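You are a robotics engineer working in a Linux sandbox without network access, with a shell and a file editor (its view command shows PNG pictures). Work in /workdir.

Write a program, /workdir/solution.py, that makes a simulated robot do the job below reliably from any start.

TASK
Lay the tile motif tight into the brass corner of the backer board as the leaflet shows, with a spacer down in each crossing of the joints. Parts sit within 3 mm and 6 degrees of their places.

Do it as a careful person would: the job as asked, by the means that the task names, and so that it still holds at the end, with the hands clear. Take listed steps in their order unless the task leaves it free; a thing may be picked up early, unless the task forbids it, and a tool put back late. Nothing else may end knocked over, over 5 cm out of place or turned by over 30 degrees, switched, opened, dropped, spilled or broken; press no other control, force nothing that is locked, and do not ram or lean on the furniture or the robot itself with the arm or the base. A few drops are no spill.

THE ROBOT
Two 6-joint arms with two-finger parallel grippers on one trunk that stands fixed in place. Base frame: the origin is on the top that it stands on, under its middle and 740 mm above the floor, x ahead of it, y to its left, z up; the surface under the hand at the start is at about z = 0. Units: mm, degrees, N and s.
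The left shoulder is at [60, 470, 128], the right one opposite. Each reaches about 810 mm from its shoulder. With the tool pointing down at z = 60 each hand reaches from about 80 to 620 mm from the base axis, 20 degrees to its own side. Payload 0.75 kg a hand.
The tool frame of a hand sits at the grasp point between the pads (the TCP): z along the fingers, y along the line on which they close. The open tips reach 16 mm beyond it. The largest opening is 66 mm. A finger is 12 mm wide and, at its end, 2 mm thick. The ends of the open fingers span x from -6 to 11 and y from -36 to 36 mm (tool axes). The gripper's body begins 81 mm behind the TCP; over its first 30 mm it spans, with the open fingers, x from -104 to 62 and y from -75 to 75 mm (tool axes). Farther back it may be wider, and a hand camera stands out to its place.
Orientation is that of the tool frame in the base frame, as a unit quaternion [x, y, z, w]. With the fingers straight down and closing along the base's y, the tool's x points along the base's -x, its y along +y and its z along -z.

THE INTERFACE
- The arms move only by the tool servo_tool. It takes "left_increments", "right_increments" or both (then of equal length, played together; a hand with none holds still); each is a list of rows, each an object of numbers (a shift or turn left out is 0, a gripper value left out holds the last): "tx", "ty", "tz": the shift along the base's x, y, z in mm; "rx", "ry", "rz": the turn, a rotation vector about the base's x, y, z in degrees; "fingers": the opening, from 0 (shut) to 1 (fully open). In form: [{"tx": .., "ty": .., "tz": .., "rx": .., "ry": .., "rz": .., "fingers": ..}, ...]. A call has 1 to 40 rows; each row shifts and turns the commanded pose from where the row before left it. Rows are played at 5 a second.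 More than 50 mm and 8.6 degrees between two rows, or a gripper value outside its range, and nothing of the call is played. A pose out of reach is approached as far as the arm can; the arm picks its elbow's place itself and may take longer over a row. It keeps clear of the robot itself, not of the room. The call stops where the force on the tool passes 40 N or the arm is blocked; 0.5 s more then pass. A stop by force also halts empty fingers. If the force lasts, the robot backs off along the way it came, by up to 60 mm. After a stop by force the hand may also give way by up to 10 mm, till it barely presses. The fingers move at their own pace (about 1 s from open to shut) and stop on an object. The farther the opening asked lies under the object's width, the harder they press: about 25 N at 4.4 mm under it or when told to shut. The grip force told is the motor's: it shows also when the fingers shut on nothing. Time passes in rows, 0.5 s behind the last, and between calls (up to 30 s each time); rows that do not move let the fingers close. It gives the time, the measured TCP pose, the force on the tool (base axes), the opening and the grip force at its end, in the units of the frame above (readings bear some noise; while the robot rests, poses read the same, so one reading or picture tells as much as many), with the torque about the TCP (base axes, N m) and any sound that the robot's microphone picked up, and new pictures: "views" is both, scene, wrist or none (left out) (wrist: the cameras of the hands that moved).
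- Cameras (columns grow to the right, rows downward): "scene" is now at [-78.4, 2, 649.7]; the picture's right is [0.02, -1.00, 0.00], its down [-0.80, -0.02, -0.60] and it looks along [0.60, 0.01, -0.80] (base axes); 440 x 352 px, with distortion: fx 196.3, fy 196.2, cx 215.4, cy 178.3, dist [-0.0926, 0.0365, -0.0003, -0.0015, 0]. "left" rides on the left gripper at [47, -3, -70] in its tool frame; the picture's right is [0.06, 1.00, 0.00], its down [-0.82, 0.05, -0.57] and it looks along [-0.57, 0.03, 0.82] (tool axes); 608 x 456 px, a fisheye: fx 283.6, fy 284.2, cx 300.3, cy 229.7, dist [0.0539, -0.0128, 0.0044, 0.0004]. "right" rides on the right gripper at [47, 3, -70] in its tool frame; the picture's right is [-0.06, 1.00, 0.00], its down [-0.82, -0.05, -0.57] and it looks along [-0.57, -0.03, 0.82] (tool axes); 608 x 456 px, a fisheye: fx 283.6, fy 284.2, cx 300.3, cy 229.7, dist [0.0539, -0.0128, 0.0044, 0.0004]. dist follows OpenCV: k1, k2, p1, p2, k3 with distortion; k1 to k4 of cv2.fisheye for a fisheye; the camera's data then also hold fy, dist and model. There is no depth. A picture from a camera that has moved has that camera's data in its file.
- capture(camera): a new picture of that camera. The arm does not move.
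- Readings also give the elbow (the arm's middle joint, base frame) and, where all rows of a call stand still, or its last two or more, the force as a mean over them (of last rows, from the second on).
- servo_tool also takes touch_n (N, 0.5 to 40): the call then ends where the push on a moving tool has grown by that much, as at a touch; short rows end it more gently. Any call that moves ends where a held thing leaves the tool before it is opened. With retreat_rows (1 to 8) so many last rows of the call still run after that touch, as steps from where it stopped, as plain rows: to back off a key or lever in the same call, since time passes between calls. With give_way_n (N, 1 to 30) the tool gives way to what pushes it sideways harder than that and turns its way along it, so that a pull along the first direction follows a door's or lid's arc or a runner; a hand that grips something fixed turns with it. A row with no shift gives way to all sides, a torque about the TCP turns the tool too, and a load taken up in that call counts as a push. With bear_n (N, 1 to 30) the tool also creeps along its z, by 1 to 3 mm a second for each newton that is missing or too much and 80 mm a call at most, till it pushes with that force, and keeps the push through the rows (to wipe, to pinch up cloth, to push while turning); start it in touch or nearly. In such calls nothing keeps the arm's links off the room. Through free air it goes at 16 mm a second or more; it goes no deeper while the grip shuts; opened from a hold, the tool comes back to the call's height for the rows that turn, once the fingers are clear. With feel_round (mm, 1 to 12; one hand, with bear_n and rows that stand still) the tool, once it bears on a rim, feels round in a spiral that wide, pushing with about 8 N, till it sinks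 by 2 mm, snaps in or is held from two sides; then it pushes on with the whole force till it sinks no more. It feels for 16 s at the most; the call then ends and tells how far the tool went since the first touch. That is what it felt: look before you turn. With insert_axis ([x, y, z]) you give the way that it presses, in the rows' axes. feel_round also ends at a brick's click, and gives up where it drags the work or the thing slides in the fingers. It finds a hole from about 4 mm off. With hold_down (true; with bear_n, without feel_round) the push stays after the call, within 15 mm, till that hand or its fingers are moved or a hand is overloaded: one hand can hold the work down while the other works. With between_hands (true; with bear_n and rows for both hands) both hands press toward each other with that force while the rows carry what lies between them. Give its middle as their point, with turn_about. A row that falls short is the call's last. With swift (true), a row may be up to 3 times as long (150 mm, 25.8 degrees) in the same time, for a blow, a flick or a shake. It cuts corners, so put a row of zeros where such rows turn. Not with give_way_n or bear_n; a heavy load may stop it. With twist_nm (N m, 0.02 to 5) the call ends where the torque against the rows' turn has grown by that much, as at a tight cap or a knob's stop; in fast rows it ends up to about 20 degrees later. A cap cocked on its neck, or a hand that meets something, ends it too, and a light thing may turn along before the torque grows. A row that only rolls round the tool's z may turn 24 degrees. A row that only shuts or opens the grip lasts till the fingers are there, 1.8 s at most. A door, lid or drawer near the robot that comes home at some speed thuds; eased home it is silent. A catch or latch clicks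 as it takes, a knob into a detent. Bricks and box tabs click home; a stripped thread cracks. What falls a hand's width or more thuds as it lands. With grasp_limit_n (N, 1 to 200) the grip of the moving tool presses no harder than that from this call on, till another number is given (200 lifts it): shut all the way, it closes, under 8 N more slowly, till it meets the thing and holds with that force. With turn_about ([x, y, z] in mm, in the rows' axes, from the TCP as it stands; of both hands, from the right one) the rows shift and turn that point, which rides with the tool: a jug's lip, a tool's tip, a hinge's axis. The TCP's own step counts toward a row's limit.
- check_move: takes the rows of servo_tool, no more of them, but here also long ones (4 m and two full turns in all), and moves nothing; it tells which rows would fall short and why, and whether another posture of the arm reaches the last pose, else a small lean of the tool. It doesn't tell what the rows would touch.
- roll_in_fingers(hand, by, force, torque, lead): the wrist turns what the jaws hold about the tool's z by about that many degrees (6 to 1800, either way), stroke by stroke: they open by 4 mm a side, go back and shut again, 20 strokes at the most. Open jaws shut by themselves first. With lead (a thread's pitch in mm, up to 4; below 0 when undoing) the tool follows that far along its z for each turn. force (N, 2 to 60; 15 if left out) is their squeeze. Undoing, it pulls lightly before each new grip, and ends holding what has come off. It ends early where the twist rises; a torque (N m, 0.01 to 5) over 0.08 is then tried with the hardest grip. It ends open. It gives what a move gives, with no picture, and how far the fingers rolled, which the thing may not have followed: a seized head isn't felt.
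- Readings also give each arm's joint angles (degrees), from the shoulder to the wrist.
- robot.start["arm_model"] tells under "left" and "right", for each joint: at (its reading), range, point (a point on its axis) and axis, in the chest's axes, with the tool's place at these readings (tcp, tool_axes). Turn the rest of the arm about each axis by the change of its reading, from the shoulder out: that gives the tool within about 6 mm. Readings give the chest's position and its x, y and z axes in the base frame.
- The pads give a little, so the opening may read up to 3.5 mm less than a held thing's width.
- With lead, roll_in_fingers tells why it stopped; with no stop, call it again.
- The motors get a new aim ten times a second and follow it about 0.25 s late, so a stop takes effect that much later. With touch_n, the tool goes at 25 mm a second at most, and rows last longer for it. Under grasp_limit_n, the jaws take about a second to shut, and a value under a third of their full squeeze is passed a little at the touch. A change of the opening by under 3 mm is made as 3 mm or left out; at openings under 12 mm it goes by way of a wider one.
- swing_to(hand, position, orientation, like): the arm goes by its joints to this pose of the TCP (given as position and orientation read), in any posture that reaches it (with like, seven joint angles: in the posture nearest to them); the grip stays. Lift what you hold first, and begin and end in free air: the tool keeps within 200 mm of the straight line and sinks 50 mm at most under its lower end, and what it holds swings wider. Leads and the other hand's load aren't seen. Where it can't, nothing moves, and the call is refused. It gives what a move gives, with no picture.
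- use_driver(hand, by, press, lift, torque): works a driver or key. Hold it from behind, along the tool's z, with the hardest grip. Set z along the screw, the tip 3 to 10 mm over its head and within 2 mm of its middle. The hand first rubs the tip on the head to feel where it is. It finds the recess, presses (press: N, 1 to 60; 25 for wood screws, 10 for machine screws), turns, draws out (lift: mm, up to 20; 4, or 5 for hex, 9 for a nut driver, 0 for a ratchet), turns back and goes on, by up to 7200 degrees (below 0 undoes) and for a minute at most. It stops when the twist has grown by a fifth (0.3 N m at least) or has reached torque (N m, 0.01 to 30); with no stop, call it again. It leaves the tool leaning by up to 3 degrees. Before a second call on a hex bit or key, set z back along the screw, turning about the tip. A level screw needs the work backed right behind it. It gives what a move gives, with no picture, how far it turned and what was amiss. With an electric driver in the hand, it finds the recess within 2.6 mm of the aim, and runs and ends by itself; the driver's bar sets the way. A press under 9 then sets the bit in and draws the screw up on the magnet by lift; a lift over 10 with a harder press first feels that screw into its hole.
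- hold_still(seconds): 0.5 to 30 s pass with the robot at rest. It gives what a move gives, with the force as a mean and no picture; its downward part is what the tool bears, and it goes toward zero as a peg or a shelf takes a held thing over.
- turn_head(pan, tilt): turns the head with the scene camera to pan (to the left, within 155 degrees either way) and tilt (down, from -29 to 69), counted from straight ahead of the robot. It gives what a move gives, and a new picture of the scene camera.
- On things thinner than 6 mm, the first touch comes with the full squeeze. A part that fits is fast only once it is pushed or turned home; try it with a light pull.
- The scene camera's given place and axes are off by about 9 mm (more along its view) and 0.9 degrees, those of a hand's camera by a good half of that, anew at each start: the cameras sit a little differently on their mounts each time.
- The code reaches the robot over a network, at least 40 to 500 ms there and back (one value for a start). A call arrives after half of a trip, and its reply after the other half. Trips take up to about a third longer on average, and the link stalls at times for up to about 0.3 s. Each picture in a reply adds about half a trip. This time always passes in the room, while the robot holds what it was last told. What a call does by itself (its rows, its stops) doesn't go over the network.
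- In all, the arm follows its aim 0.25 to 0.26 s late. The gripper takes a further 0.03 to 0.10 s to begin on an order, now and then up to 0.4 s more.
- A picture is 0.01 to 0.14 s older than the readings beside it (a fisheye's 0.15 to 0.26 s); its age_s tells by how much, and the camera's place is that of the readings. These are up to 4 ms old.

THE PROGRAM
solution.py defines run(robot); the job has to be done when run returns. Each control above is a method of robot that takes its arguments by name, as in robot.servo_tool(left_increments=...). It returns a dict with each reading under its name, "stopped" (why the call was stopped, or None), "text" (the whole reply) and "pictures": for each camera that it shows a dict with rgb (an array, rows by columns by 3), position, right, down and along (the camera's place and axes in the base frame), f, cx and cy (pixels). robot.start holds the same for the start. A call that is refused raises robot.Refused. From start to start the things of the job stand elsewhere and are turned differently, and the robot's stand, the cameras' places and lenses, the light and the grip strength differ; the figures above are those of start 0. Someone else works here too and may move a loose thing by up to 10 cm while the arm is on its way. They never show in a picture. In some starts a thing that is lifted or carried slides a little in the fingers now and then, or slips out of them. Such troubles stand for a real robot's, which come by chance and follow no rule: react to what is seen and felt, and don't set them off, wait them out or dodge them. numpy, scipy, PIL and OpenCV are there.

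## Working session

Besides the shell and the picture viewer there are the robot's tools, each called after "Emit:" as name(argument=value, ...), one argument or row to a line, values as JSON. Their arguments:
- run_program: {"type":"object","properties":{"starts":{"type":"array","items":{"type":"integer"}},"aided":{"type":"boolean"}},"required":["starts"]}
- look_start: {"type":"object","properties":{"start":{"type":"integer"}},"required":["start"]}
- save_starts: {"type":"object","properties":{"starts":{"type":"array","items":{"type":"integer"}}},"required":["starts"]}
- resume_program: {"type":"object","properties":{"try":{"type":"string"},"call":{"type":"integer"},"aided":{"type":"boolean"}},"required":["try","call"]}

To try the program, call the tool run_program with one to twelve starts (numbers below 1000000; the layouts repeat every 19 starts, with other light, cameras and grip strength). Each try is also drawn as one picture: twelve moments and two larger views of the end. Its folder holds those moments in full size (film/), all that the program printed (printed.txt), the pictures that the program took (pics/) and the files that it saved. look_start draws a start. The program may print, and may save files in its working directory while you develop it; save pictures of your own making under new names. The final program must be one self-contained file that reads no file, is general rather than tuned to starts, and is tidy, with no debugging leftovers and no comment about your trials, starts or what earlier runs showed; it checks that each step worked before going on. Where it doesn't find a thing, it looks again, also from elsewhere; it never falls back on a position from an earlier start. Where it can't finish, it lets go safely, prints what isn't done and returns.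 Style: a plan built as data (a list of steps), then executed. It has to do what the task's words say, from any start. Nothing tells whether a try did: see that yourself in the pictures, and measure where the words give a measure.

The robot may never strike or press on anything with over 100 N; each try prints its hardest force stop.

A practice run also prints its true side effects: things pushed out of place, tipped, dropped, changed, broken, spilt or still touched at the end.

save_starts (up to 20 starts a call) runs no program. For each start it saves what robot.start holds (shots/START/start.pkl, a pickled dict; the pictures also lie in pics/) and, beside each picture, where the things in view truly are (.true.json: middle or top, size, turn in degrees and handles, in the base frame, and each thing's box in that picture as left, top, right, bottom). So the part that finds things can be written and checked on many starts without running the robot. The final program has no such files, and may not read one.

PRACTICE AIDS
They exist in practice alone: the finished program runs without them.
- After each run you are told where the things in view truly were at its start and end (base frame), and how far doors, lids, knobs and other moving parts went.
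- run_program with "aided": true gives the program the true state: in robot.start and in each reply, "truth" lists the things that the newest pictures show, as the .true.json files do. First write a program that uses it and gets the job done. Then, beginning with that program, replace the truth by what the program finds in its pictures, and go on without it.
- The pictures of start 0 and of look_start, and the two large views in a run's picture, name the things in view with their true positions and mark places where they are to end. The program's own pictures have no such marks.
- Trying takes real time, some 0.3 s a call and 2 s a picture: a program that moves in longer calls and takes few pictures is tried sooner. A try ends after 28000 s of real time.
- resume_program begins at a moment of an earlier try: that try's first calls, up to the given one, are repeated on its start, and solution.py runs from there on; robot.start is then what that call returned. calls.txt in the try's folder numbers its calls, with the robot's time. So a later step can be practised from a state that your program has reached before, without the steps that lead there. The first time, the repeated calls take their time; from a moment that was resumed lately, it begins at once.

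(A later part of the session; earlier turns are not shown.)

```bash
cd /workdir && cat src/e_*.py
```

```text
# ---------------------------------------------------------------------------------- the scene

class Clutter:
    """The tall things that stand behind the boards, taken to rise as a ramp from their front."""

    CELL, ORIGIN, SHAPE = 5.0, np.array([300.0, -600.0]), (68, 240)
    OVERHANG = 20.0

    def __init__(self, view, boards):
        cells = grid(*map(np.arange, self.SHAPE)) * self.CELL + self.ORIGIN
        points = np.c_[cells, np.zeros(len(cells))].reshape(*self.SHAPE, 3)
        pixels = view.project(points)
        for board in boards:
            view.hide(apply(board.pose, board.vertices), 0)
        bare = view.sample(view.colour("table") + view.hidden, pixels) > 0.5
        bare[-1] = False
        tall = cv2.morphologyEx(binary_fill_holes(~bare).astype(np.uint8), cv2.MORPH_OPEN, np.ones((9, 15)))
        labels = cv2.connectedComponents(tall)[1]
        tall = np.maximum.accumulate(np.isin(labels, labels[np.abs(points[..., 1]) < 250]) & (tall > 0))
        outside = cv2.distanceTransform((~tall).astype(np.uint8), cv2.DIST_L2, 3)
        self.depths = (np.cumsum(tall, axis=0) - outside) * self.CELL
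        self.boards, self.places = boards, np.array([board.position[:2] for board in boards])

    def depth(self, points):
        """How far points lie within the footprint, which follows corrections of the boards."""
        shift = np.median([board.position[:2] for board in self.boards] - self.places, axis=0)
        cells = ((np.asarray(points)[..., :2] - shift - self.ORIGIN) / self.CELL).round().astype(int)
        kept = np.clip(cells, 0, np.array(self.SHAPE) - 1)
        return self.depths[kept[..., 0], kept[..., 1]] + np.minimum(cells[..., 0], 0) * self.CELL

    def distance(self, points):
        depth = self.depth(points) + self.OVERHANG
        return np.maximum(-depth, points[..., 2] - 86 - 0.9 * np.maximum(depth, 0))


# How a held thing may have shifted along the tool's x and z, and tipped about its y.
SLIPS = [(0, 0, 0), (0, 0, 8), (0, 0, -8), (2.5, 0, 0), (-2.5, 0, 0), (0, 3, 0), (0, -2.5, 0), (0, 0, 17),
         (0, 0, -17), (6, 0, 0), (-6, 0, 0), (0, 3, 12), (0, 3, -12), (0, 0, 28), (0, 0, -28)]


class Scene:
    """What is where, and the arms' calibration. Each picture of a hand camera refines both."""

    # How much each arm's offsets and each board's place may change from picture to picture.
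    DRIFT = variance(np.tile(np.repeat((0.01, 0.03, 0.005), (6, 3, 3)), 2), 0.8, 0.8, 0.25,
                     [0.15, 0.15, 0.05] * 2)
    TILE_DRIFT = variance(0.15, 0.15, 0, 0, 0, 0.2)

    def __init__(self, robot):
        self.arms = [Arm(robot, side) for side in ("left", "right")]
        self.backer = Board(np.eye(4), 110, 110, BACKER_TOP, "grey")
        self.rails = Rails(np.eye(4), self.backer)
        self.boards = [self.backer, Board(np.eye(4), 115, 140, 12, "wood"),
                       Board(np.eye(4), 115, 140, 24, "wood")]
        self.fixtures = [*self.boards, self.rails]
        self.clutter = None
        self.things = []
        arm_doubt = [1.0, 0.4, 0.4, 2.5, 1.8, 3.5, 4.0, 2.0, 1.0, 0.4, 0.4, 0.4]
        self.doubt = variance(arm_doubt, arm_doubt, np.zeros(9))
        for arm in self.arms:
            self.find_fingers(arm)

    @staticmethod
    def find_fingers(arm):
        """Finds how the camera sits on the hand from where it shows the fingers."""
        view, fingers = View(arm.picture), Fingers(np.eye(4), arm.opening)
        view.pose = arm.camera
        points, _, normal, colours, _ = (v[::3] for v in edge_samples(view, fingers))
        for step, count in ((2.0, 7), (0.7, 2)):
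            shifts = grid(*[np.arange(-count, count + 1) * step] * 3)
            at = view.project(points - shifts[:, None])
            score = contrast(view, at, normal, colours, 1 + 2 * step)[0].sum(1)
            view.pose = shifted(view.pose, shifts[score.argmax()])
        fit(view, [fingers], (5, 3, 2), prior=variance([4.0] * 3, [0.3] * 3))
        arm.camera, arm.gain = view.pose, view.gain

    # -- the boards, and the cameras' poses

    def find_boards(self, picture):
        """Finds the boards and the clutter in a picture of the scene camera."""
        view = View(picture)
        for board, side in zip(self.boards, (0, 1, -1)):
            x, y = (320, 0) if side == 0 else self.backer.position[:2] + (0, 260 * side)
            turns = range(0, 90 if side == 0 else 180, 6)
            board.pose = search(view, [board], [flat(x, y, 0, a) for a in turns], 204, 12)[0]
            board.doubt = variance(10, 10, 0, 0, 0, 5)
            fit(view, [board], (5, 3, 2))
            if board.share < 0.3:
                raise Trouble("a board is not to be seen")
            self.forget(board, 4.0, 1.2)
        self.find_corner(view)
        self.clutter = Clutter(view, self.boards)
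        self.doubt[24:, 24:] += np.tile(variance(15, 12, 1), (3, 3))

    def find_corner(self, view):
        """Turns and shifts the backer till the picture is grey just where no rail hides it."""
        first, found = self.backer.pose, []
        points = apply(first, grid(*[np.arange(-120, 121, 4)] * 2, [BACKER_TOP]))
        shifts = grid(*[np.arange(-42, 43, 3)] * 2, [0])
        grey = view.sample(view.colour("grey"), view.project(points + shifts[:, None]))
        for turn in ANY_WAY:
            self.backer.pose = first @ flat(0, 0, 0, turn)
            scores = grey @ np.where(self.rails.hides(view.eye, points), -3, np.sign(self.backer.within(points)))
            found.append((scores.max(), shifted(self.backer.pose, shifts[scores.argmax()])))
        self.backer.pose = max(found, key=lambda pair: pair[0])[1]

    def forget(self, board, shift, turn):
        """Sets how unsure a board's place is."""
        first = 24 + 3 * self.boards.index(board)
        own = slice(first, first + 3)
        self.doubt[own], self.doubt[:, own] = 0, 0
        self.doubt[own, own] = variance(shift, shift, turn)

    def look(self, arm):
        """Takes in the arm's newest picture, or a fresh one. Gives its view."""
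        if arm.picture is None:
            arm.play([], rest=1, look=True)
        view = View(arm.picture, arm.gain)
        arm.gain, arm.picture = view.gain, None
        arm.saw_itself_at(arm.model())
        view.pose = arm.pose @ arm.camera
        Fingers(arm.pose, arm.opening).mask(view)
        if arm.held:
            self.see_held(view, arm.held)
        self.register(view, arm)
        return view

    def register(self, view, arm):
        """Fits the camera to the boards, also where one has been moved, and learns from the fit."""
        self.doubt = self.doubt + self.DRIFT
        bodies = [*self.fixtures, *self.tiles.values()]
        first = view.pose, self.doubt, [body.local for body in bodies]

        def attempt(moved=None):
            view.pose, self.doubt = first[0], first[1].copy()
            for body, local in zip(bodies, first[2]):
                body.local = local
            if moved:
                frames = [shifted(moved.pose @ flat(0, 0, 0, turn), (x, y, 0))
                          for x, y, turn in grid((-72, 0, 72), (-72, 0, 72), range(-28, 29, 4))]
                moved.pose = search(view, self.parts(moved), frames, 36, 6)[0]
                self.forget(moved, 8.0, 3.0)
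            return self.fit_camera(view, arm, bodies), sum(body.seen for body in bodies)

        (rows, steps, prior, covariance), seen = attempt()
        lost = [board for board in self.boards if self.missing(board)]
        if lost:
            counts = [attempt(board)[1] * (board.share > 0.6) for board in lost]
            moved = lost[np.argmax(counts)] if max(counts) > seen + 20 else None
            rows, steps, prior, covariance = attempt(moved)[0]
        gain = self.doubt @ rows.T @ np.linalg.inv(prior)
        self.doubt -= gain @ (prior - covariance) @ gain.T
        for each, change in zip(self.arms, (gain @ steps)[:24].reshape(2, 12)):
            each.offsets += change
        for tile in self.tiles.values():
            tile.doubt = tile.doubt_after + self.TILE_DRIFT
        arm.saw_itself_at(view.pose @ inv(arm.camera))

    def parts(self, board):
        return [board, self.rails, *self.tiles.values()] if board is self.backer else [board]

    def missing(self, board):
        """Whether the last fit found too few of a board's edges."""
        seen, expected = np.sum([(part.seen, part.expected) for part in self.parts(board)], axis=0)
        return seen < 0.65 * expected - 10 and (board is self.backer or expected > 70)

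    def fit_camera(self, view, arm, bodies):
        own = 12 * self.arms.index(arm)
        rows = np.zeros((24, 33))
        rows[:6, own:own + 12] = arm.model_rows()
        rows[[6, 7, 11, 12, 13, 17, 18, 19, 23], range(24, 33)] = 1
        prior = rows @ self.doubt @ rows.T + variance([0.6] * 3, [0.22] * 3, [1e-3] * 18)
        pivot = arm.pose[:3, 3]
        blockers = [t for t in self.things if t.parent is not arm and t not in bodies]
        between = prior[:6, :6] + prior[6:12, 6:12] - prior[:6, 6:12] - prior[6:12, :6]
        doubt = np.max(np.diag(between) / np.repeat((3.0, 0.7), 3) ** 2)
        guess = align(view, self.fixtures, between, pivot) if np.diag(prior)[3:6].max() > 0.5 else ()
        windows = (14, 9, 5, 3, 2) if doubt > 1 else (6, 3, 2)
        steps, covariance = fit(view, bodies, windows, blockers, prior, pivot, guess)
        return rows, steps[:24], prior, covariance[:24, :24]

    # -- what stands where

    @property
    def tiles(self):
        """The tiles that have been laid, by their slots."""
        return {t.slot: t for t in self.things if t.parent is self.backer and t.kind != "spacer"}

    @property
    def spacers(self):
        """The spacers that have been set, by their crossings."""
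        return {t.slot: t for t in self.things if t.parent is self.backer and t.kind == "spacer"}

    def loose(self, kind=None):
        return [t for t in self.things if t.parent is None and kind in (None, t.kind)]

    def standing(self, *but):
        """All that is not in a hand, but for these."""
        return [body for body in self.fixtures + self.things
                if body not in but and not isinstance(body.parent, Arm)]

    def support(self, point):
        """The height of the laid tiles, the rails, the board or the table under a point."""
        if any(part.distance((*point[:2], RAIL_TOP - 1)) < 3 for part in self.parts(self.backer)):
            return RAIL_TOP
        return max([board.height for board in self.boards if board.within(point) > 0], default=0.0)

    def room(self, points, *but):
        """How far points stay from the table and from all that stands on it, but for these."""
        middle = points.mean(0)
        reach = np.linalg.norm(points - middle, axis=1).max() + 90
        near = [b for b in self.standing(*but)
                if b in self.fixtures or np.linalg.norm(b.position - middle) < reach]
        return min(points[:, 2].min(), self.clutter.distance(points).min(),
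                   *(body.distance(points).min() for body in near))

    def is_free(self, point):
        return self.clutter.depth(point) < 10 and all(t.distance(point) > 4 for t in self.things)

    # -- finding tiles and spacers

    def refit(self, view, thing, sigmas, reach, spin=0.0):
        """Fits a thing whose edges may lie up to reach away. spin is its play round its own axis."""
        blockers = () if isinstance(thing.parent, Arm) else self.standing()
        own_axis = np.r_[0, 0, 0, thing.local[:3, 2]] * spin
        thing.doubt = variance(*sigmas) + np.outer(own_axis, own_axis)
        widest = int(np.clip(reach * view.scale_at(thing.position), 3, 14))
        fit(view, [thing], sorted({widest, min(widest, 6), 3, 2}, reverse=True), blockers)
        thing.match = thing.rate(view, blockers)

    def see_held(self, view, thing):
        """Follows how a thing sits between the fingers, where it may slide and tip, and masks it."""
        before, first = thing.match, thing.local
        self.refit(view, thing, (0.15, 0.1, 0.15, 0.2, 0.3, 0.2), 0.5, 0.5)
        found = [(thing.match + 0.06, thing.match, thing.local)] if before else []
        if not before or thing.match < 0.86:
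            tips = pose(TIP - (0, 0, 4))
            for x, z, turn in SLIPS:
                thing.local = tips @ pose((x, 0, z), rot_y(turn)) @ inv(tips) @ first
                self.refit(view, thing, (1.5, 0.4, 1.2, 1, 3, 1), 3)
                if thing.kind == "spacer" and not before:
                    self.find_spin(view, thing)
                self.refit(view, thing, (1.5, 0.3, 1.2, 1, 3, 1), 1, 0.5 if before else 4)
                found.append((thing.match - np.hypot(np.hypot(x, z), turn / 4) / 200, thing.match, thing.local))
                if thing.match > 0.9:
                    break
        _, thing.match, thing.local = max(found, key=lambda entry: entry[0])
        thing.mask(view, 4)

    @staticmethod
    def find_spin(view, spacer):
        """Turns a spacer about its axis till its cross suits the view."""
        def rate(frame):
            spacer.local = frame
            return spacer.rate(view)

        spacer.local = max([spacer.local @ flat(0, 0, 0, spin) for spin in range(-42, 45, 3)], key=rate)

    def tile_rests(self, kind, point):
        """The ways in which a tile can lie at a place: flat, or leaning off a board or a tile."""
        tops = {self.support(point + (x, y, 0)) for x in (-22, 0, 22) for y in (-22, 0, 22)}
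        rests = [(np.eye(3), top) for top in tops]
        for board in self.boards:
            if abs(board.within(point)) < 35:
                local = apply(inv(board.pose), point)[:2]
                axis = np.argmax(np.abs(local) - board.corners[2])
                outward = yaw_of(board.pose) + 90 * axis + 180 * (local[axis] < 0)
                rests += [(rot_z(outward) @ rot_y(tilt), 0) for tilt in (15, 27)]
        if {BACKER_TOP, RAIL_TOP} <= tops:
            rests += [(self.backer.pose[:3, :3] @ rot_z(a) @ rot_y(14), BACKER_TOP) for a in (0, -45, -90)]
        return [resting(Tile.vertices, lean @ rot_z(turn), *point[:2], top)
                for turn in range(0, 360 if kind == "corner" else 90, 10) for lean, top in rests]

    def spacer_rests(self, point):
        """The ways in which a spacer can lie at a place, or hang in a hole or a crossing."""
        tops = {self.support(point + (x, y, 0)) for x in (-12, 12) for y in (-12, 12)}
        return ([resting(Spacer.vertices, rot, *point[:2], top) for top in tops for rot in SPACER_RESTS]
                + [flat(*point[:2], top, yaw_of(self.backer.pose)) for top in tops if top > 20])

    def tile_at(self, view, kinds, point):
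        """The tile that best explains a patch of colour, if any does."""
        found = []
        for kind in kinds:
            frames = self.tile_rests(kind, point)
            for frame in search(view, [Tile(frames[0], kind)], frames, 21, 3, self.standing())[:4]:
                found.append(Tile(frame, kind))
                self.refit(view, found[-1], (3, 3, 1.5, 6, 6, 5), 4)
        tile = max(found, key=lambda t: 2 * t.seen - t.expected)
        return tile if self.level_tile(view, tile) else None

    def level_tile(self, view, tile):
        """Takes a fitted tile to lie flat if it nearly does. Tells whether the view bears it out."""
        fitted, seen, top = tile.pose, tile.seen, self.support(tile.position) + TILE_HEIGHT
        if tilt_of(fitted) < 9 and abs(fitted[2, 3] - top) < 5:
            tile.pose = flat(*view.on_plane(view.project(tile.position), top)[0], yaw_of(fitted))
            self.refit(view, tile, (2, 2, 0.5, 0.3, 0.3, 3), 2)
            if tile.seen < 0.9 * seen:
                tile.pose = fitted
                self.refit(view, tile, (2, 2, 1, 2, 2, 2), 1)
        return tile.share > 0.65 and sum(count > 2 for count in tile.sides.values()) > 2

    def spacer_at(self, view, point):
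        """The spacer that best explains a patch of orange, if any does."""
        found, frames = [], self.spacer_rests(point)
        for frame in search(view, [Spacer(frames[0])], frames, 10.5, 1.5, self.standing())[:14]:
            found.append(Spacer(frame))
            self.refit(view, found[-1], (2, 2, 0.5, 2, 2, 8), 2, 6)
        spacer = max(found, key=lambda s: s.match)
        return spacer if spacer.match > 0.62 else None

    def locate(self, view, thing):
        """Finds a loose thing again near where it was, or else forgets it. Tells which."""
        first = thing.pose
        self.things.remove(thing)
        if thing.kind == "spacer":
            found = self.spacer_at(view, thing.position)
        else:
            self.refit(view, thing, (3, 3, 1.5, 4, 4, 4), 4)
            sure = self.level_tile(view, thing) and thing.share > 0.8
            found = thing if sure else self.tile_at(view, (thing.kind,), first[:3, 3])
        if found:
            turn = 0 if thing.kind == "corner" else 90 * round(yaw_of(inv(found.pose) @ first) / 90)
            thing.pose = found.pose @ flat(0, 0, 0, turn)
            self.things.append(thing)
        return bool(found)

    def shows_well(self, view, thing, scale, part):
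        """Whether a thing is near enough, and so much of its outline is in view."""
        return self.is_near(view, thing.position, scale) and (
            len(edge_samples(view, thing, self.standing())[0]) > part * len(thing.samples(view)[0]))

    @staticmethod
    def is_near(view, point, scale):
        return view.scale_at(point) > scale and unit(view.eye - point)[2] > 0.45

    def update(self, view):
        """Checks the things that a view shows well, and adds those that are not known."""
        for tile in self.tiles.values():
            if tile.share < 0.35 and self.shows_well(view, tile, 0.95, 0.6):
                tile.ride_on(None)
        for thing in self.loose():
            if self.shows_well(view, thing, 0.95, 0.75):
                self.locate(view, thing)
        shown = view.hidden.copy()
        for thing in [*self.things, self.rails]:
            thing.mask(view, 3)
        unexplained, view.hidden = view.hidden < 0.5, shown
        for colour, kinds in (("blue", ("blue", "corner")), ("teal", ("teal",)),
                              ("yellow", ("yellow",)), ("orange", ())):
            patches = ((view.colour(colour, 3) > 0.55) & unexplained).astype(np.uint8)
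            _, _, stats, middles = cv2.connectedComponentsWithStats(patches)
            for area, pixel in sorted(zip(stats[1:, 4], map(tuple, middles[1:])), reverse=True):
                point = view.on_plane(pixel, self.support(view.on_plane(pixel, 20)[0]) + 10)[0]
                if (150 < area / view.scale_at(point) ** 2 < (3500 if kinds else 1000)
                        and self.is_near(view, point, 0.7) and self.is_free(point)):
                    thing = self.tile_at(view, kinds, point) if kinds else self.spacer_at(view, point)
                    if thing and self.shows_well(view, thing, 0.65, 0.6) and self.is_free(thing.position):
                        self.things.append(thing)
```

```bash
cd /workdir && sed -n 1,330p src/f_*.py
```

```text
# ---------------------------------------------------------------------------------- the work

# The motif row by row from the brass corner: each tile's kind, and how it may be turned.
MOTIF = {(0, 0): ("corner", (0,)), (0, 1): ("teal", ANY_WAY), (0, 2): ("corner", (270,)),
         (1, 0): ("blue", ANY_WAY), (1, 1): ("yellow", ANY_WAY), (1, 2): ("blue", ANY_WAY),
         (2, 0): ("corner", (90,)), (2, 1): ("teal", ANY_WAY), (2, 2): ("corner", (180,))}
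CROSSINGS = [(0, 0), (0, 1), (1, 0), (1, 1)]
# Down the rows and along them, in the backer's axes.
OUTWARD = np.array([[0.0, -1.0, 0.0], [1.0, 0.0, 0.0]])
# Tiles are laid with joints a little wide, to take the spacers, and are closed up afterwards.
FIRST_PLACE, LAYING_PITCH = -53.3, 53.8

# Where the hands look from, as x, y to the hand's own side, and the way that the camera faces.
LOOKOUTS = [(210, 290, 0), (330, 300, 0), (440, 300, 0)]
MORE_LOOKOUTS = [(480, 400, 30), (330, 450, 60), (170, 380, 100), (200, 160, -110),
                 (420, 150, -40), (330, 300, -90), (380, 280, 150), (330, 60, -70)]


def held_at(point, rot):
    """The pose of a tool that is turned by rot and has its fingertips at a point."""
    return pose(point - rot @ TIP, rot)


def raised(frame, by):
    return shifted(frame, UP * by)


def tile_grip(turn, lean):
    """The tool's pose in the frame of a tile that it holds."""
    return held_at(UP * (0.05 * abs(lean) - 7.3), pointing_down(turn, lean))


def spacer_grip(height, turn, lean):
    """The tool's pose in the frame of a spacer that it holds at a height."""
    rot = pointing_down(turn, lean)
    return held_at(UP * height + 4 * rot[:, 2], rot)


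def price(options):
    """What the cheapest of some (cost, ...) options costs."""
    return min((option[0] for option in options), default=np.inf)


def cheapest(options, what):
    """The rest of the (cost, ...) option that costs least."""
    if not np.isfinite(price(options)):
        raise Trouble(f"no hand can {what}")
    return min(options, key=lambda option: option[0])[1:]


class Handler:
    """Moving about, looking, taking and putting down. What does not work out raises Trouble."""

    def __init__(self, robot):
        self.robot, self.scene = robot, Scene(robot)
        self.arms, self.backer = self.scene.arms, self.scene.backer

    def cost(self, arm, frame, points, *but, margin=1.0):
        """How awkward and how tight a pose is for a hand, and the way down to it."""
        strain = arm.strain(frame)
        if np.isfinite(strain):
            strain += arm.strain(raised(frame, 40))
        if not np.isfinite(strain):
            return np.inf
        body = self.scene.room(apply(frame, HAND_POINTS))
        if body < 8:
            return np.inf
        tips = self.scene.room(np.vstack([apply(raised(frame, z), points) for z in (0, 10)]), *but)
        if tips < margin:
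            return np.inf
        return strain + max(1 - body / 30, 0) + 1.4 * max(1 - tips / 4, 0) ** 2

    def travel(self, arm, goal, opening=None):
        """Takes a hand to a pose, with the other one out of the way. Gives the view from there."""
        for other in self.arms:
            if other is not arm:
                self.park(other)
        self.cruise(arm, goal, opening, look=True)
        return self.scene.look(arm)

    def cruise(self, arm, goal, opening=None, look=False):
        """Moves a hand to a pose, as low as clears everything on the way."""
        points = np.vstack([arm.points(), arm.points(opening), HAND_POINTS])
        for height in range(60, 260, 15):
            start, end = (raised(f, max(height - f[2, 3], 0)) for f in (arm.pose, goal))
            level = arm.path([start, end], 36)[len(arm.path([start], 36)) - 1:]
            if all(self.scene.room(apply(arm.model(q), points)) > 14 for q in level):
                break
        arm.move(start, end, goal, step=36, opening=opening, look=look)

    def park(self, arm):
        if not arm.parked:
            goal = pose((270, -440 * arm.linkage.sign, 200), pointing_down(0))
            if self.scene.clutter is None:
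                arm.move(goal, step=36)
            else:
                self.cruise(arm, goal)
            arm.parked = True

    def clear_hands(self):
        for arm in self.arms:
            self.park(arm)

    def find_boards(self):
        if self.scene.clutter is None:
            self.clear_hands()
            self.scene.find_boards(self.robot.capture(camera="scene")["pictures"]["scene"])

    def look_from(self, arm, x, y, facing):
        """Looks down from over a place, if the hand gets there. Gives the view."""
        frame = pose((x, y, 180), pointing_down(facing))
        if not np.isfinite(arm.strain(frame)):
            return None
        view = self.travel(arm, frame, Arm.FULL_OPENING)
        self.scene.update(view)
        return view

    def look_at_backer(self, arm):
        """Looks at the backer from as nearly above it as a hand gets. Gives the view."""
        for aside in (30, 60, 90, 120, 160):
            view = self.look_from(arm, *self.backer.position[:2] - (20, aside * arm.linkage.sign), 0)
            if view:
                return view
        raise Trouble("the backer board is out of reach")

    def survey(self):
        """Looks over the backer and the parts with both hands, and further while any is missing."""
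        for arm in self.arms[::-1]:
            side = -arm.linkage.sign
            self.look_at_backer(arm)
            for x, y, facing in LOOKOUTS:
                self.look_from(arm, x, y * side, facing * side)
        for arm, (x, y, facing) in itertools.product(self.arms, MORE_LOOKOUTS):
            if not self.all_known():
                self.look_from(arm, x, -y * arm.linkage.sign, -facing * arm.linkage.sign)

    def all_known(self):
        kinds = [thing.kind for thing in self.scene.things]
        wanted = [kind for kind, _ in MOTIF.values()] + ["spacer"] * len(CROSSINGS)
        return all(kinds.count(kind) >= wanted.count(kind) for kind in wanted)

    def find_again(self, view, thing):
        if not self.scene.locate(view, thing):
            self.scene.update(view)
            raise Trouble(f"a {thing.kind} part is not where it was")

    def at_hand(self, kind):
        """The loose things of a kind. One that has strayed onto the backer has to go first."""
        things = self.scene.loose(kind)
        if not things:
            raise Trouble(f"no {kind} part is to be seen")
        return [thing for thing in things if self.backer.within(thing.position) > 0] or things

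    def close_on(self, arm, thing, grip, width):
        """From just above a thing, takes it and lifts it."""
        frame, opening = thing.pose @ grip, arm.opening
        arm.nudge(frame)
        if not arm.settle(frame, 2.0, 1.4):
            raise Trouble(f"the fingers do not get down round a {thing.kind} part")
        arm.set_fingers(0)
        if not arm.grips(width):
            arm.set_fingers(opening)
            raise Trouble(f"the fingers missed a {thing.kind} part")
        slide = (inv(arm.pose) @ thing.pose - inv(grip))[:3, 3] * (1, 0, 1)
        thing.parent, thing.local, thing.match = arm, shifted(inv(grip), slide), 0
        arm.held, arm.held_width = thing, width
        arm.move(raised(arm.pose, 30), step=8, look=True)
        self.check_hold(arm)
        self.scene.look(arm)

    @staticmethod
    def check_hold(arm):
        if not arm.grips(arm.held_width):
            raise Trouble(f"a {arm.held.kind} part has slipped out of the fingers")

    def carry(self, arm, place):
        """Takes the held thing to a little above a pose."""
        self.travel(arm, raised(place, 30) @ inv(arm.held.local))
        self.check_hold(arm)

    def bring(self, arm, place):
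        """A short move of the held thing to a pose, and a look at where it has got."""
        frame = place @ inv(arm.held.local)
        if np.linalg.norm(step_between(arm.pose, frame)[3:]) > 20 or self.scene.room(apply(frame, HAND_POINTS)) < 2:
            raise Trouble(f"a {arm.held.kind} part has turned too far in the fingers")
        arm.nudge(frame, arm.held.local[:3, 3], look=True)
        self.check_hold(arm)
        self.scene.look(arm)

    def lower(self, arm, place, height, level, upright):
        """Brings the held thing to a height over place(), within these tolerances."""
        for _ in range(10):
            self.bring(arm, raised(place(), height))
            miss = step_between(arm.held.pose, raised(place(), height))
            if (np.hypot(*miss[:2]) < level and abs(miss[2]) < upright
                    and np.abs(miss[3:]).max() < 3 and arm.held.match > 0.5):
                return
        raise Trouble(f"a {arm.held.kind} part does not get to its place")

    def let_go(self, arm, spare):
        """Opens the fingers by a little and lifts them clear. Gives the view from there."""
        arm.set_fingers(arm.held_width + spare)
        arm.held.ride_on(None)
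        arm.held = None
        arm.nudge(raised(arm.pose, 22), step=4, look=True)
        return self.scene.look(arm)

    def free_places(self, arm):
        """Where a hand could put down what it holds, the best first: (tool's axes, spot)."""
        thing, places = arm.held, []
        spots = [apply(board.pose, (x, y, board.height)) for board in self.scene.boards[1:]
                 for x, y in grid((-78, -26, 26, 78), (-100, -50, 0, 50, 100))]
        if thing.kind != "spacer":
            spots += [apply(self.backer.pose, (x, -y, BACKER_TOP)) for x, y in grid(*[(0, 35, 70)] * 2)]
        spots = [s for s in spots if all(t.distance(s) > 42 for t in self.scene.standing(*self.scene.boards))]
        for turn in range(0, 360, 30):
            def awkward(lean):
                tilt = tilt_of(pointing_down(turn, lean) @ thing.local[:3, :3])
                return max(tilt - 48 * (thing.kind == "spacer"), 0) / 4 + (lean / 40) ** 2

            for lean, spot in itertools.product(sorted(range(-42, 43, 3), key=awkward)[:9:4], spots):
                rot = pointing_down(turn, lean)
                cost = awkward(lean) + arm.strain(held_at(spot, rot))
                cost += min(arm.strain(held_at(spot, pointing_down(turn, -lean))), 1)
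                places.append((cost + np.linalg.norm(spot - thing.position) / 300, rot, spot))
        return [place[1:] for place in sorted(places, key=lambda p: p[0]) if np.isfinite(place[0])]

    def set_down(self, arm, suits=lambda thing: True):
        """Puts what a hand holds on a free place, as upright as it can, and so that it suits."""
        thing, points = arm.held, finger_points(arm.held_width + 12)

        def place():
            return resting(thing.vertices, rot @ thing.local[:3, :3], *spot)

        for rot, spot in self.free_places(arm):
            if np.isfinite(self.cost(arm, place() @ inv(thing.local), points)) and suits(thing.left_at(place())):
                break
        else:
            raise Trouble(f"there is no place to put a {thing.kind} part down")
        self.carry(arm, place())
        for height in (9, 0.5):
            self.bring(arm, raised(place(), height))
        self.find_again(self.let_go(arm, 12), thing)

    def free_hands(self):
        """Lifts the hands out of the work, and puts down what they still hold."""
        for arm in self.arms:
            if arm.held and not arm.grips(arm.held_width):
                self.scene.things.remove(arm.held)
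                arm.held = None
            if arm.pose[2, 3] < 80:
                arm.move(raised(arm.pose, 25), step=8)
            if arm.held:
                self.set_down(arm)

    def give_up(self):
        """Leaves the work with the hands empty and clear of it."""
        with contextlib.suppress(Trouble):
            self.free_hands()
        for arm in self.arms:
            with contextlib.suppress(Trouble):
                if arm.held:
                    arm.move(raised(arm.pose, 2 - self.scene.room(apply(arm.pose, arm.points()))), step=5)
                    self.let_go(arm, 12)
            with contextlib.suppress(Trouble):
                self.park(arm)


class Tiler(Handler):
    """The skills of the job. Each returns at once if its work is done, and checks its outcome."""

    def __init__(self, robot):
        super().__init__(robot)
        self.closed_up = set()

    # -- tiles

    def lies(self, slot):
        """How far from the backer's middle a laid tile lies, down the rows and along them."""
        return OUTWARD @ self.scene.tiles[slot].local[:3, 3]

    def skew(self, slot):
        return abs(wrap(yaw_of(self.scene.tiles[slot].local), 90))

    def wanted(self, slot):
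        """Where a tile is to lie, so that its joints will take the spacers."""
        wanted = FIRST_PLACE + LAYING_PITCH * np.array(slot)
        for axis, before in enumerate([(slot[0] - 1, slot[1]), (slot[0], slot[1] - 1)]):
            if before in self.scene.tiles:
                behind = self.lies(before)[axis] + TILE / 2 * self.skew(before) * RAD
                wanted[axis] = max(wanted[axis], behind + LAYING_PITCH - 0.5)
        return wanted

    def landing(self, slot, turn, grip):
        """Where a tile is set down: short of its place, with room for the finger on the inside."""
        closing = rot_z(turn) @ grip[:3, 1]
        finger_room = 3.5 + 0.07 * (180 - tilt_of(grip))
        gaps = np.where(np.equal(slot, 0), 5.2, 2.0) + finger_room * np.abs(OUTWARD @ closing)
        return self.backer.pose @ pose((self.wanted(slot) + gaps) @ OUTWARD + UP * RAIL_TOP, rot_z(turn))

    def tile_grips(self, tile):
        """The ways to take a tile, as (cost, arm, grip, opening)."""
        grips = []
        for arm, way, lean in itertools.product(self.arms, ANY_WAY, (0, 12, -12, 24, -24)):
            grip = tile_grip(way, lean)
            for extra, opening in ((0, Arm.FULL_OPENING), (2, TILE + 6)):
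                cost = self.cost(arm, tile.pose @ grip, finger_points(opening), tile, margin=0.5)
                if np.isfinite(cost):
                    grips.append((cost + extra + (lean / 35) ** 2, arm, grip, opening))
                    break
        return grips

    def tile_ways(self, grips, slot):
        """The ways on to a slot from these grips, as (cost, arm, grip, opening, turn)."""
        ways = []
        for (cost, arm, grip, opening), turn in itertools.product(grips, MOTIF[slot][1]):
            frame = self.landing(slot, turn, grip) @ grip
            ways.append((cost + self.cost(arm, frame, np.array([(0, 0, -60.0)])), arm, grip, opening, turn))
        return ways

    def choose_tile(self, slot):
        """Shares the loose tiles of a kind out among its open slots. Gives this slot's tile."""
        kind = MOTIF[slot][0]
        tiles = self.at_hand(kind)
        others = [s for s in MOTIF if MOTIF[s][0] == kind and s not in self.scene.tiles and s != slot]
        costs = [[min(price(self.tile_ways(grips, s)), 30 if grips or s != slot else 90)
                  for s in [slot, *others][:len(tiles)]] for grips in map(self.tile_grips, tiles)]
        return tiles[linear_sum_assignment(np.transpose(costs))[1][0]]

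    def take_tile(self, arm, tile, grip, opening):
```

```bash
cd /workdir && sed -n 331,600p src/f_*.py; cat src/g_*.py
```

```text
        def over(height):
            return shifted(tile.pose @ grip, height * tile.pose[:3, 2])

        self.find_again(self.travel(arm, over(45), opening), tile)
        if not np.isfinite(self.cost(arm, over(0), finger_points(opening), tile, margin=-1)):
            raise Trouble(f"a {tile.kind} tile does not lie as it did")
        arm.move(over(14), look=True)
        self.find_again(self.scene.look(arm), tile)
        arm.settle(over(14), (opening - TILE) / 4, 4.0)
        self.close_on(arm, tile, grip, TILE)

    def place_tile(self, slot):
        """Sets a tile down near its slot, by way of a free place if no hand can do it at once."""
        tile = self.choose_tile(slot)
        grips = self.tile_grips(tile)
        if not np.isfinite(price(self.tile_ways(grips, slot))):
            arm, grip, opening = cheapest(grips, f"take a {tile.kind} tile")
            self.take_tile(arm, tile, grip, opening)
            self.set_down(arm, lambda there: price(self.tile_ways(self.tile_grips(there), slot)) < 8)
            grips = self.tile_grips(tile)
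        arm, grip, opening, turn = cheapest(self.tile_ways(grips, slot), "take a tile to its place")
        self.take_tile(arm, tile, grip, opening)

        def place():
            return self.landing(slot, turn, grip)

        self.carry(arm, place())
        self.lower(arm, place, 14, 1.8, 3.0)
        self.lower(arm, place, -0.2, 2.6, 1.6)
        self.find_again(self.let_go(arm, 3.5), tile)

    def claim_tile(self, slot):
        """Counts a loose tile as laid if pushes will get it into a slot. Tells whether one is."""
        kind, turns = MOTIF[slot]
        for tile in self.scene.loose(kind):
            local = inv(self.backer.pose) @ tile.pose
            left = OUTWARD @ local[:3, 3] - self.wanted(slot)
            if (left.min() > -3 and left.max() < 22 and tilt_of(local) < 5
                    and abs(local[2, 3] - RAIL_TOP) < 3.5
                    and any(abs(wrap(yaw_of(local) - turn)) < 12 for turn in turns)):
                tile.parent, tile.slot = self.backer, slot
                tile.local = flat(*local[:2, 3], RAIL_TOP, yaw_of(local))
                tile.doubt = variance(1, 1, 0, 0, 0, 1)
                self.closed_up.discard(slot)
        return slot in self.scene.tiles

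    def push_tile(self, slot, axis, to):
        """Sets one fingertip down behind a tile and closes the jaws till the tile lies at to."""
        tile, out = self.scene.tiles[slot], OUTWARD[axis]

        def fingertip(side, opening=Arm.FULL_OPENING):
            return TIP + (0, side * opening / 2, 0)

        def stance(side, lean):
            rot = pointing_down(np.arctan2(out[1], out[0]) / RAD - 90 * side, lean) @ rot_x(15 * side)
            point = tile.local[:3, 3] + out * (TILE / 2 + 4.5) + UP * (0.06 * abs(lean) - 7.4)
            return self.backer.pose @ pose(point - rot @ fingertip(side), rot)

        def effort(arm, side, lean):
            frame, points = stance(side, lean), finger_points(Arm.FULL_OPENING)
            turning = abs(arm.joints_for(frame)[5] - arm.q[5]) / 400
            return (self.cost(arm, frame, points, tile, self.backer, margin=0.5)
                    + (lean / 25) ** 2 + turning + arm.parked)

        def finger_beyond(opening):
            """How far the fingertip is from the backer's middle, less half a tile."""
            return out @ apply(inv(self.backer.pose) @ arm.pose, fingertip(side, opening)) - TILE / 2

        choices = itertools.product(self.arms, (-1, 1), (0, 10, -10, 20, -20, 30, -30))
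        arm, side, lean = cheapest([(effort(*choice), *choice) for choice in choices], "push a tile")
        self.travel(arm, raised(stance(side, lean), 15), Arm.FULL_OPENING)
        arm.settle(raised(stance(side, lean), 15), 2.0, 4.0, fingertip(side))
        arm.nudge(stance(side, lean), fingertip(side), look=True)
        self.scene.look(arm)
        if not arm.settle(stance(side, lean), 3.2, 2.2, fingertip(side)):
            raise Trouble("a finger does not get down behind a tile")
        at_rail = slot[axis] == 0
        for _ in range(3):
            left = self.lies(slot)[axis] - to
            if left < (0.7 if at_rail else 0.3):
                break
            goal = to + (-0.5 if at_rail else 0.5 if left > 1.2 else 0)
            opening = (goal + arm.push_error - finger_beyond(0)) / (finger_beyond(1) - finger_beyond(0))
            if arm.opening - opening < 3.5:
                arm.set_fingers(arm.opening + 4)
            arm.set_fingers(max(opening, 14), look=True)
            tile.local = shifted(tile.local, out * (max(goal, to) - self.lies(slot)[axis]))
            tile.doubt = variance(2, 2, 0, 0, 0, 2.5)
            self.scene.look(arm)
            if tile.share < 0.45:
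                raise Trouble("a pushed tile is not where it should be")
            error = np.clip(finger_beyond(arm.opening) - self.lies(slot)[axis], -2, 2)
            arm.push_error += 0.6 * (error - arm.push_error)
        arm.set_fingers(arm.opening + 6)
        arm.nudge(raised(arm.pose, 20), step=7)

    def lay_tile(self, slot):
        if slot not in self.scene.tiles and not self.claim_tile(slot):
            self.place_tile(slot)
            if not self.claim_tile(slot):
                raise Trouble("a tile has not come down where it should")
        for _ in range(6):
            left = self.lies(slot) - self.wanted(slot) - np.where(np.equal(slot, 0), 1.0, 0.5)
            left[[(slot[0] + 1, slot[1]) in self.scene.tiles, (slot[0], slot[1] + 1) in self.scene.tiles]] = -1
            if slot in self.closed_up or left.max() < 0:
                self.closed_up.add(slot)
                return
            self.push_tile(slot, left.argmax(), self.wanted(slot)[left.argmax()])
        raise Trouble("a tile does not close up to its place")

    def close_up(self):
        """Pushes the outer tiles in, where the joints are still wide."""
        for axis, line in itertools.product((0, 1), (1, 0, 2)):
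            slot = (line, 2) if axis else (2, line)
            if self.lies(slot)[axis] > PITCH + 0.7:
                self.push_tile(slot, axis, PITCH)

    # -- spacers

    def seat(self, crossing, turn=0):
        """A spacer's pose in the middle of the opening between four tiles."""
        around = {step: self.scene.tiles[crossing[0] + step[0], crossing[1] + step[1]]
                  for step in itertools.product((0, 1), (0, 1))}
        middle = np.mean([tile.local[:3, 3] for tile in around.values()], axis=0)
        corners = np.array([OUTWARD @ min(apply(tile.local, Tile.vertices),
                                          key=lambda corner: np.linalg.norm(corner - middle))
                            for tile in around.values()])
        before = np.array(list(around)) == 0
        low, high = np.where(before, corners, -99).max(0), np.where(before, 99, corners).min(0)
        return self.backer.pose @ pose((low + high) / 2 @ OUTWARD + UP * RAIL_TOP, rot_z(turn))

    def seatings(self, arm, crossing, grip):
        """The four ways to turn a spacer in a crossing, as (cost, turn)."""
        seat, points = self.seat(crossing), finger_points(2 * KNOB + 10)
        return [(self.cost(arm, seat @ flat(0, 0, 0, turn) @ grip, points, margin=0), turn)
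                for turn in ANY_WAY]

    def spacer_ways(self, spacer, crossing):
        """The ways to take a spacer by its knob straight to a crossing, as (cost, arm, grip).

        The fingers lean against its axis, so that the hand's camera sees the cross under the disc.
        """
        ways = []
        for arm, lean, turn in itertools.product(self.arms, (40, 46, 34, 28), range(0, 90, 15)):
            own = []
            for grip in (spacer_grip(10, turn + quarter, lean) for quarter in ANY_WAY):
                frame = spacer.pose @ grip
                if frame[2, 2] < -0.68:
                    cost = self.cost(arm, frame, finger_points(2 * KNOB + 10), spacer)
                    own.append((cost + 3 * (1 + frame[2, 2]) + 2 * abs(frame[2, 1]), grip))
            if np.isfinite(price(own)):
                cost = price(own) + price(self.seatings(arm, crossing, own[0][1])) + abs(lean - 40) / 6
                ways.append((cost + arm.parked, arm, *cheapest(own, "take a spacer")))
        return ways

    def righting_ways(self, spacer):
        """The ways to take a spacer so as to put it down better, as (cost, arm, grip, width)."""
        ways, about_face = [], pose(2 * TIP * (1, 0, 0), rot_z(180))
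        for height, width, most in ((1, 2 * DISC, 180), (11, 2 * KNOB, 76)):
            points = finger_points(width + 8)
            for turn, lean in itertools.product(range(0, 360, 10), range(4, most + 1, 8)):
                grip = spacer_grip(height, turn, lean)
                for arm, way in itertools.product(self.arms, (grip, grip @ about_face)):
                    frame = spacer.pose @ way
                    if frame[2, 2] < -0.7 and abs(frame[2, 1]) < 0.6:
                        cost = self.cost(arm, frame, points, spacer, margin=-3.5)
                        cost += max(lean - 76, 0) / 8 + 3 * abs(frame[2, 1]) + 2 * (1 + frame[2, 2])
                        ways.append((cost + arm.parked, arm, way, width))
        return ways

    def take_spacer(self, arm, spacer, grip, width):
        """Takes a spacer, unless it turns out to lie otherwise. Tells whether it did."""
        for back in (34, 14):
            before, frame = spacer.pose, spacer.pose @ grip
            goal = shifted(frame, -back * frame[:3, 2])
            if back > 20:
                view = self.travel(arm, goal, width + 24)
            else:
                arm.move(goal, opening=width + 9, look=True)
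                view = self.scene.look(arm)
            self.find_again(view, spacer)
            if before[:3, 2] @ spacer.pose[:3, 2] < np.cos(14 * RAD):
                return False
            tipping = rot_of(np.cross(before[:3, 2], spacer.pose[:3, 2]) / RAD)
            grip = inv(spacer.pose) @ pose(spacer.position, tipping @ before[:3, :3]) @ grip
        frame = spacer.pose @ grip
        arm.settle(shifted(frame, -14 * frame[:3, 2]), 2.5, 4.0)
        self.close_on(arm, spacer, grip, width)
        return True

    def fetch_spacer(self, crossing):
        """Takes a spacer by its knob, after righting one if need be. Gives the hand and its seating."""
        def suits(spacer):
            return tilt_of(spacer.pose) > 90 or np.isfinite(price(self.spacer_ways(spacer, crossing)))

        for _ in range(8):
            spacers = self.at_hand("spacer")
            ways = [(*way, s) for s in spacers for way in self.spacer_ways(s, crossing)]
            if np.isfinite(price(ways)):
                arm, grip, spacer = cheapest(ways, "take a spacer")
                if self.take_spacer(arm, spacer, grip, 2 * KNOB):
                    cost, turn = min(self.seatings(arm, crossing, inv(spacer.local)))
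                    if np.isfinite(cost):
                        return arm, turn
            else:
                ways = [(*way, s) for s in spacers for way in self.righting_ways(s)]
                arm, grip, width, spacer = cheapest(ways, "right a spacer")
                self.take_spacer(arm, spacer, grip, width)
            if arm.held:
                self.set_down(arm, suits)
        raise Trouble("no spacer gets into the fingers")

    def is_down(self, view, spacer, crossing):
        """Whether a spacer that is down in a crossing suits a view as well as any other."""
        self.scene.things.remove(spacer)
        sunk = Spacer(self.seat(crossing))
        self.scene.refit(view, sunk, (0.8, 0.8, 0.5, 2, 2, 0.1), 3)
        rival = self.scene.spacer_at(view, sunk.position) or sunk
        down = sunk.match > max(0.7, rival.match - 0.04) and sunk.position[2] < RAIL_TOP + 2.4
        spacer.pose = (sunk if down else rival).pose
        self.scene.things.append(spacer)
        return down

    def sink(self, arm, seat):
        """Lets the held spacer down into seat(), lifting it again where it catches on a tile."""
        spacer, hover = arm.held, BLADE_DEPTH + 2.5
        for _ in range(8):
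            self.lower(arm, seat, hover, 1.3, 2.0)
            for _ in range(3):
                self.bring(arm, seat())
                x, y, height = spacer.position - seat()[:3, 3]
                if np.hypot(x, y) > 3 or height > BLADE_DEPTH - 1.5:
                    break
                if height < 1.6:
                    return
            arm.nudge(raised(arm.pose, hover - height))
        raise Trouble("a spacer does not go into its crossing")

    def set_spacer(self, crossing):
        if crossing in self.scene.spacers:
            return
        arm, turn = self.fetch_spacer(crossing)
        spacer = arm.held
        self.carry(arm, self.seat(crossing, turn))
        self.sink(arm, lambda: self.seat(crossing, turn))
        if not self.is_down(self.let_go(arm, 10), spacer, crossing):
            raise Trouble("a spacer is not down in its crossing")
        spacer.ride_on(self.backer)
        spacer.slot = crossing

    # -- the finished work

    def inspect(self):
        """Looks over the motif, and checks each part against its place."""
        view = self.look_at_backer(
            min(self.arms, key=lambda arm: 80 * arm.parked + arm.linkage.sign * self.backer.position[1]))
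        if len(self.scene.tiles) < len(MOTIF):
            raise Trouble("not all tiles are to be seen in their places")
        for crossing, spacer in self.scene.spacers.items():
            if not self.is_down(view, spacer, crossing):
                spacer.ride_on(None)
                raise Trouble("a spacer has come out of its crossing")
        for slot in MOTIF:
            if np.linalg.norm(self.lies(slot) - PITCH * (np.array(slot) - 1)) > 2.7 or self.skew(slot) > 5:
                raise Trouble("a tile is off its place")


# ---------------------------------------------------------------------------------- the plan

TRIES = 5
PLAN = [
    ("free the hands", Tiler.free_hands, ()),
    ("find the boards", Tiler.find_boards, ()),
    ("find the parts", Tiler.survey, ()),
    *[(f"lay the {kind} tile in row {row + 1}, column {column + 1}", Tiler.lay_tile, ((row, column),))
      for (row, column), (kind, _) in MOTIF.items()],
    *[(f"set spacer {i + 1}", Tiler.set_spacer, (crossing,)) for i, crossing in enumerate(CROSSINGS)],
    ("close up the joints", Tiler.close_up, ()),
    ("check the motif", Tiler.inspect, ()),
    ("clear the hands", Tiler.clear_hands, ()),
]


def carry_out(tiler):
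    """Goes through the plan. Gives the number of the step that went wrong, if one did."""
    for number, (name, skill, arguments) in enumerate(PLAN):
        try:
            skill(tiler, *arguments)
        except Trouble as trouble:
            print(f"{name}: {trouble}")
            return number
    return None


def run(robot):
    tiler, setbacks = Tiler(robot), []
    while (failed := carry_out(tiler)) is not None:
        setbacks.append(failed)
        if setbacks.count(failed) == TRIES:
            tiler.give_up()
            print("Not done:", "; ".join(name for name, _, _ in PLAN[max(setbacks):-1]))
            return
    print("The motif is laid and its spacers are set.")
```

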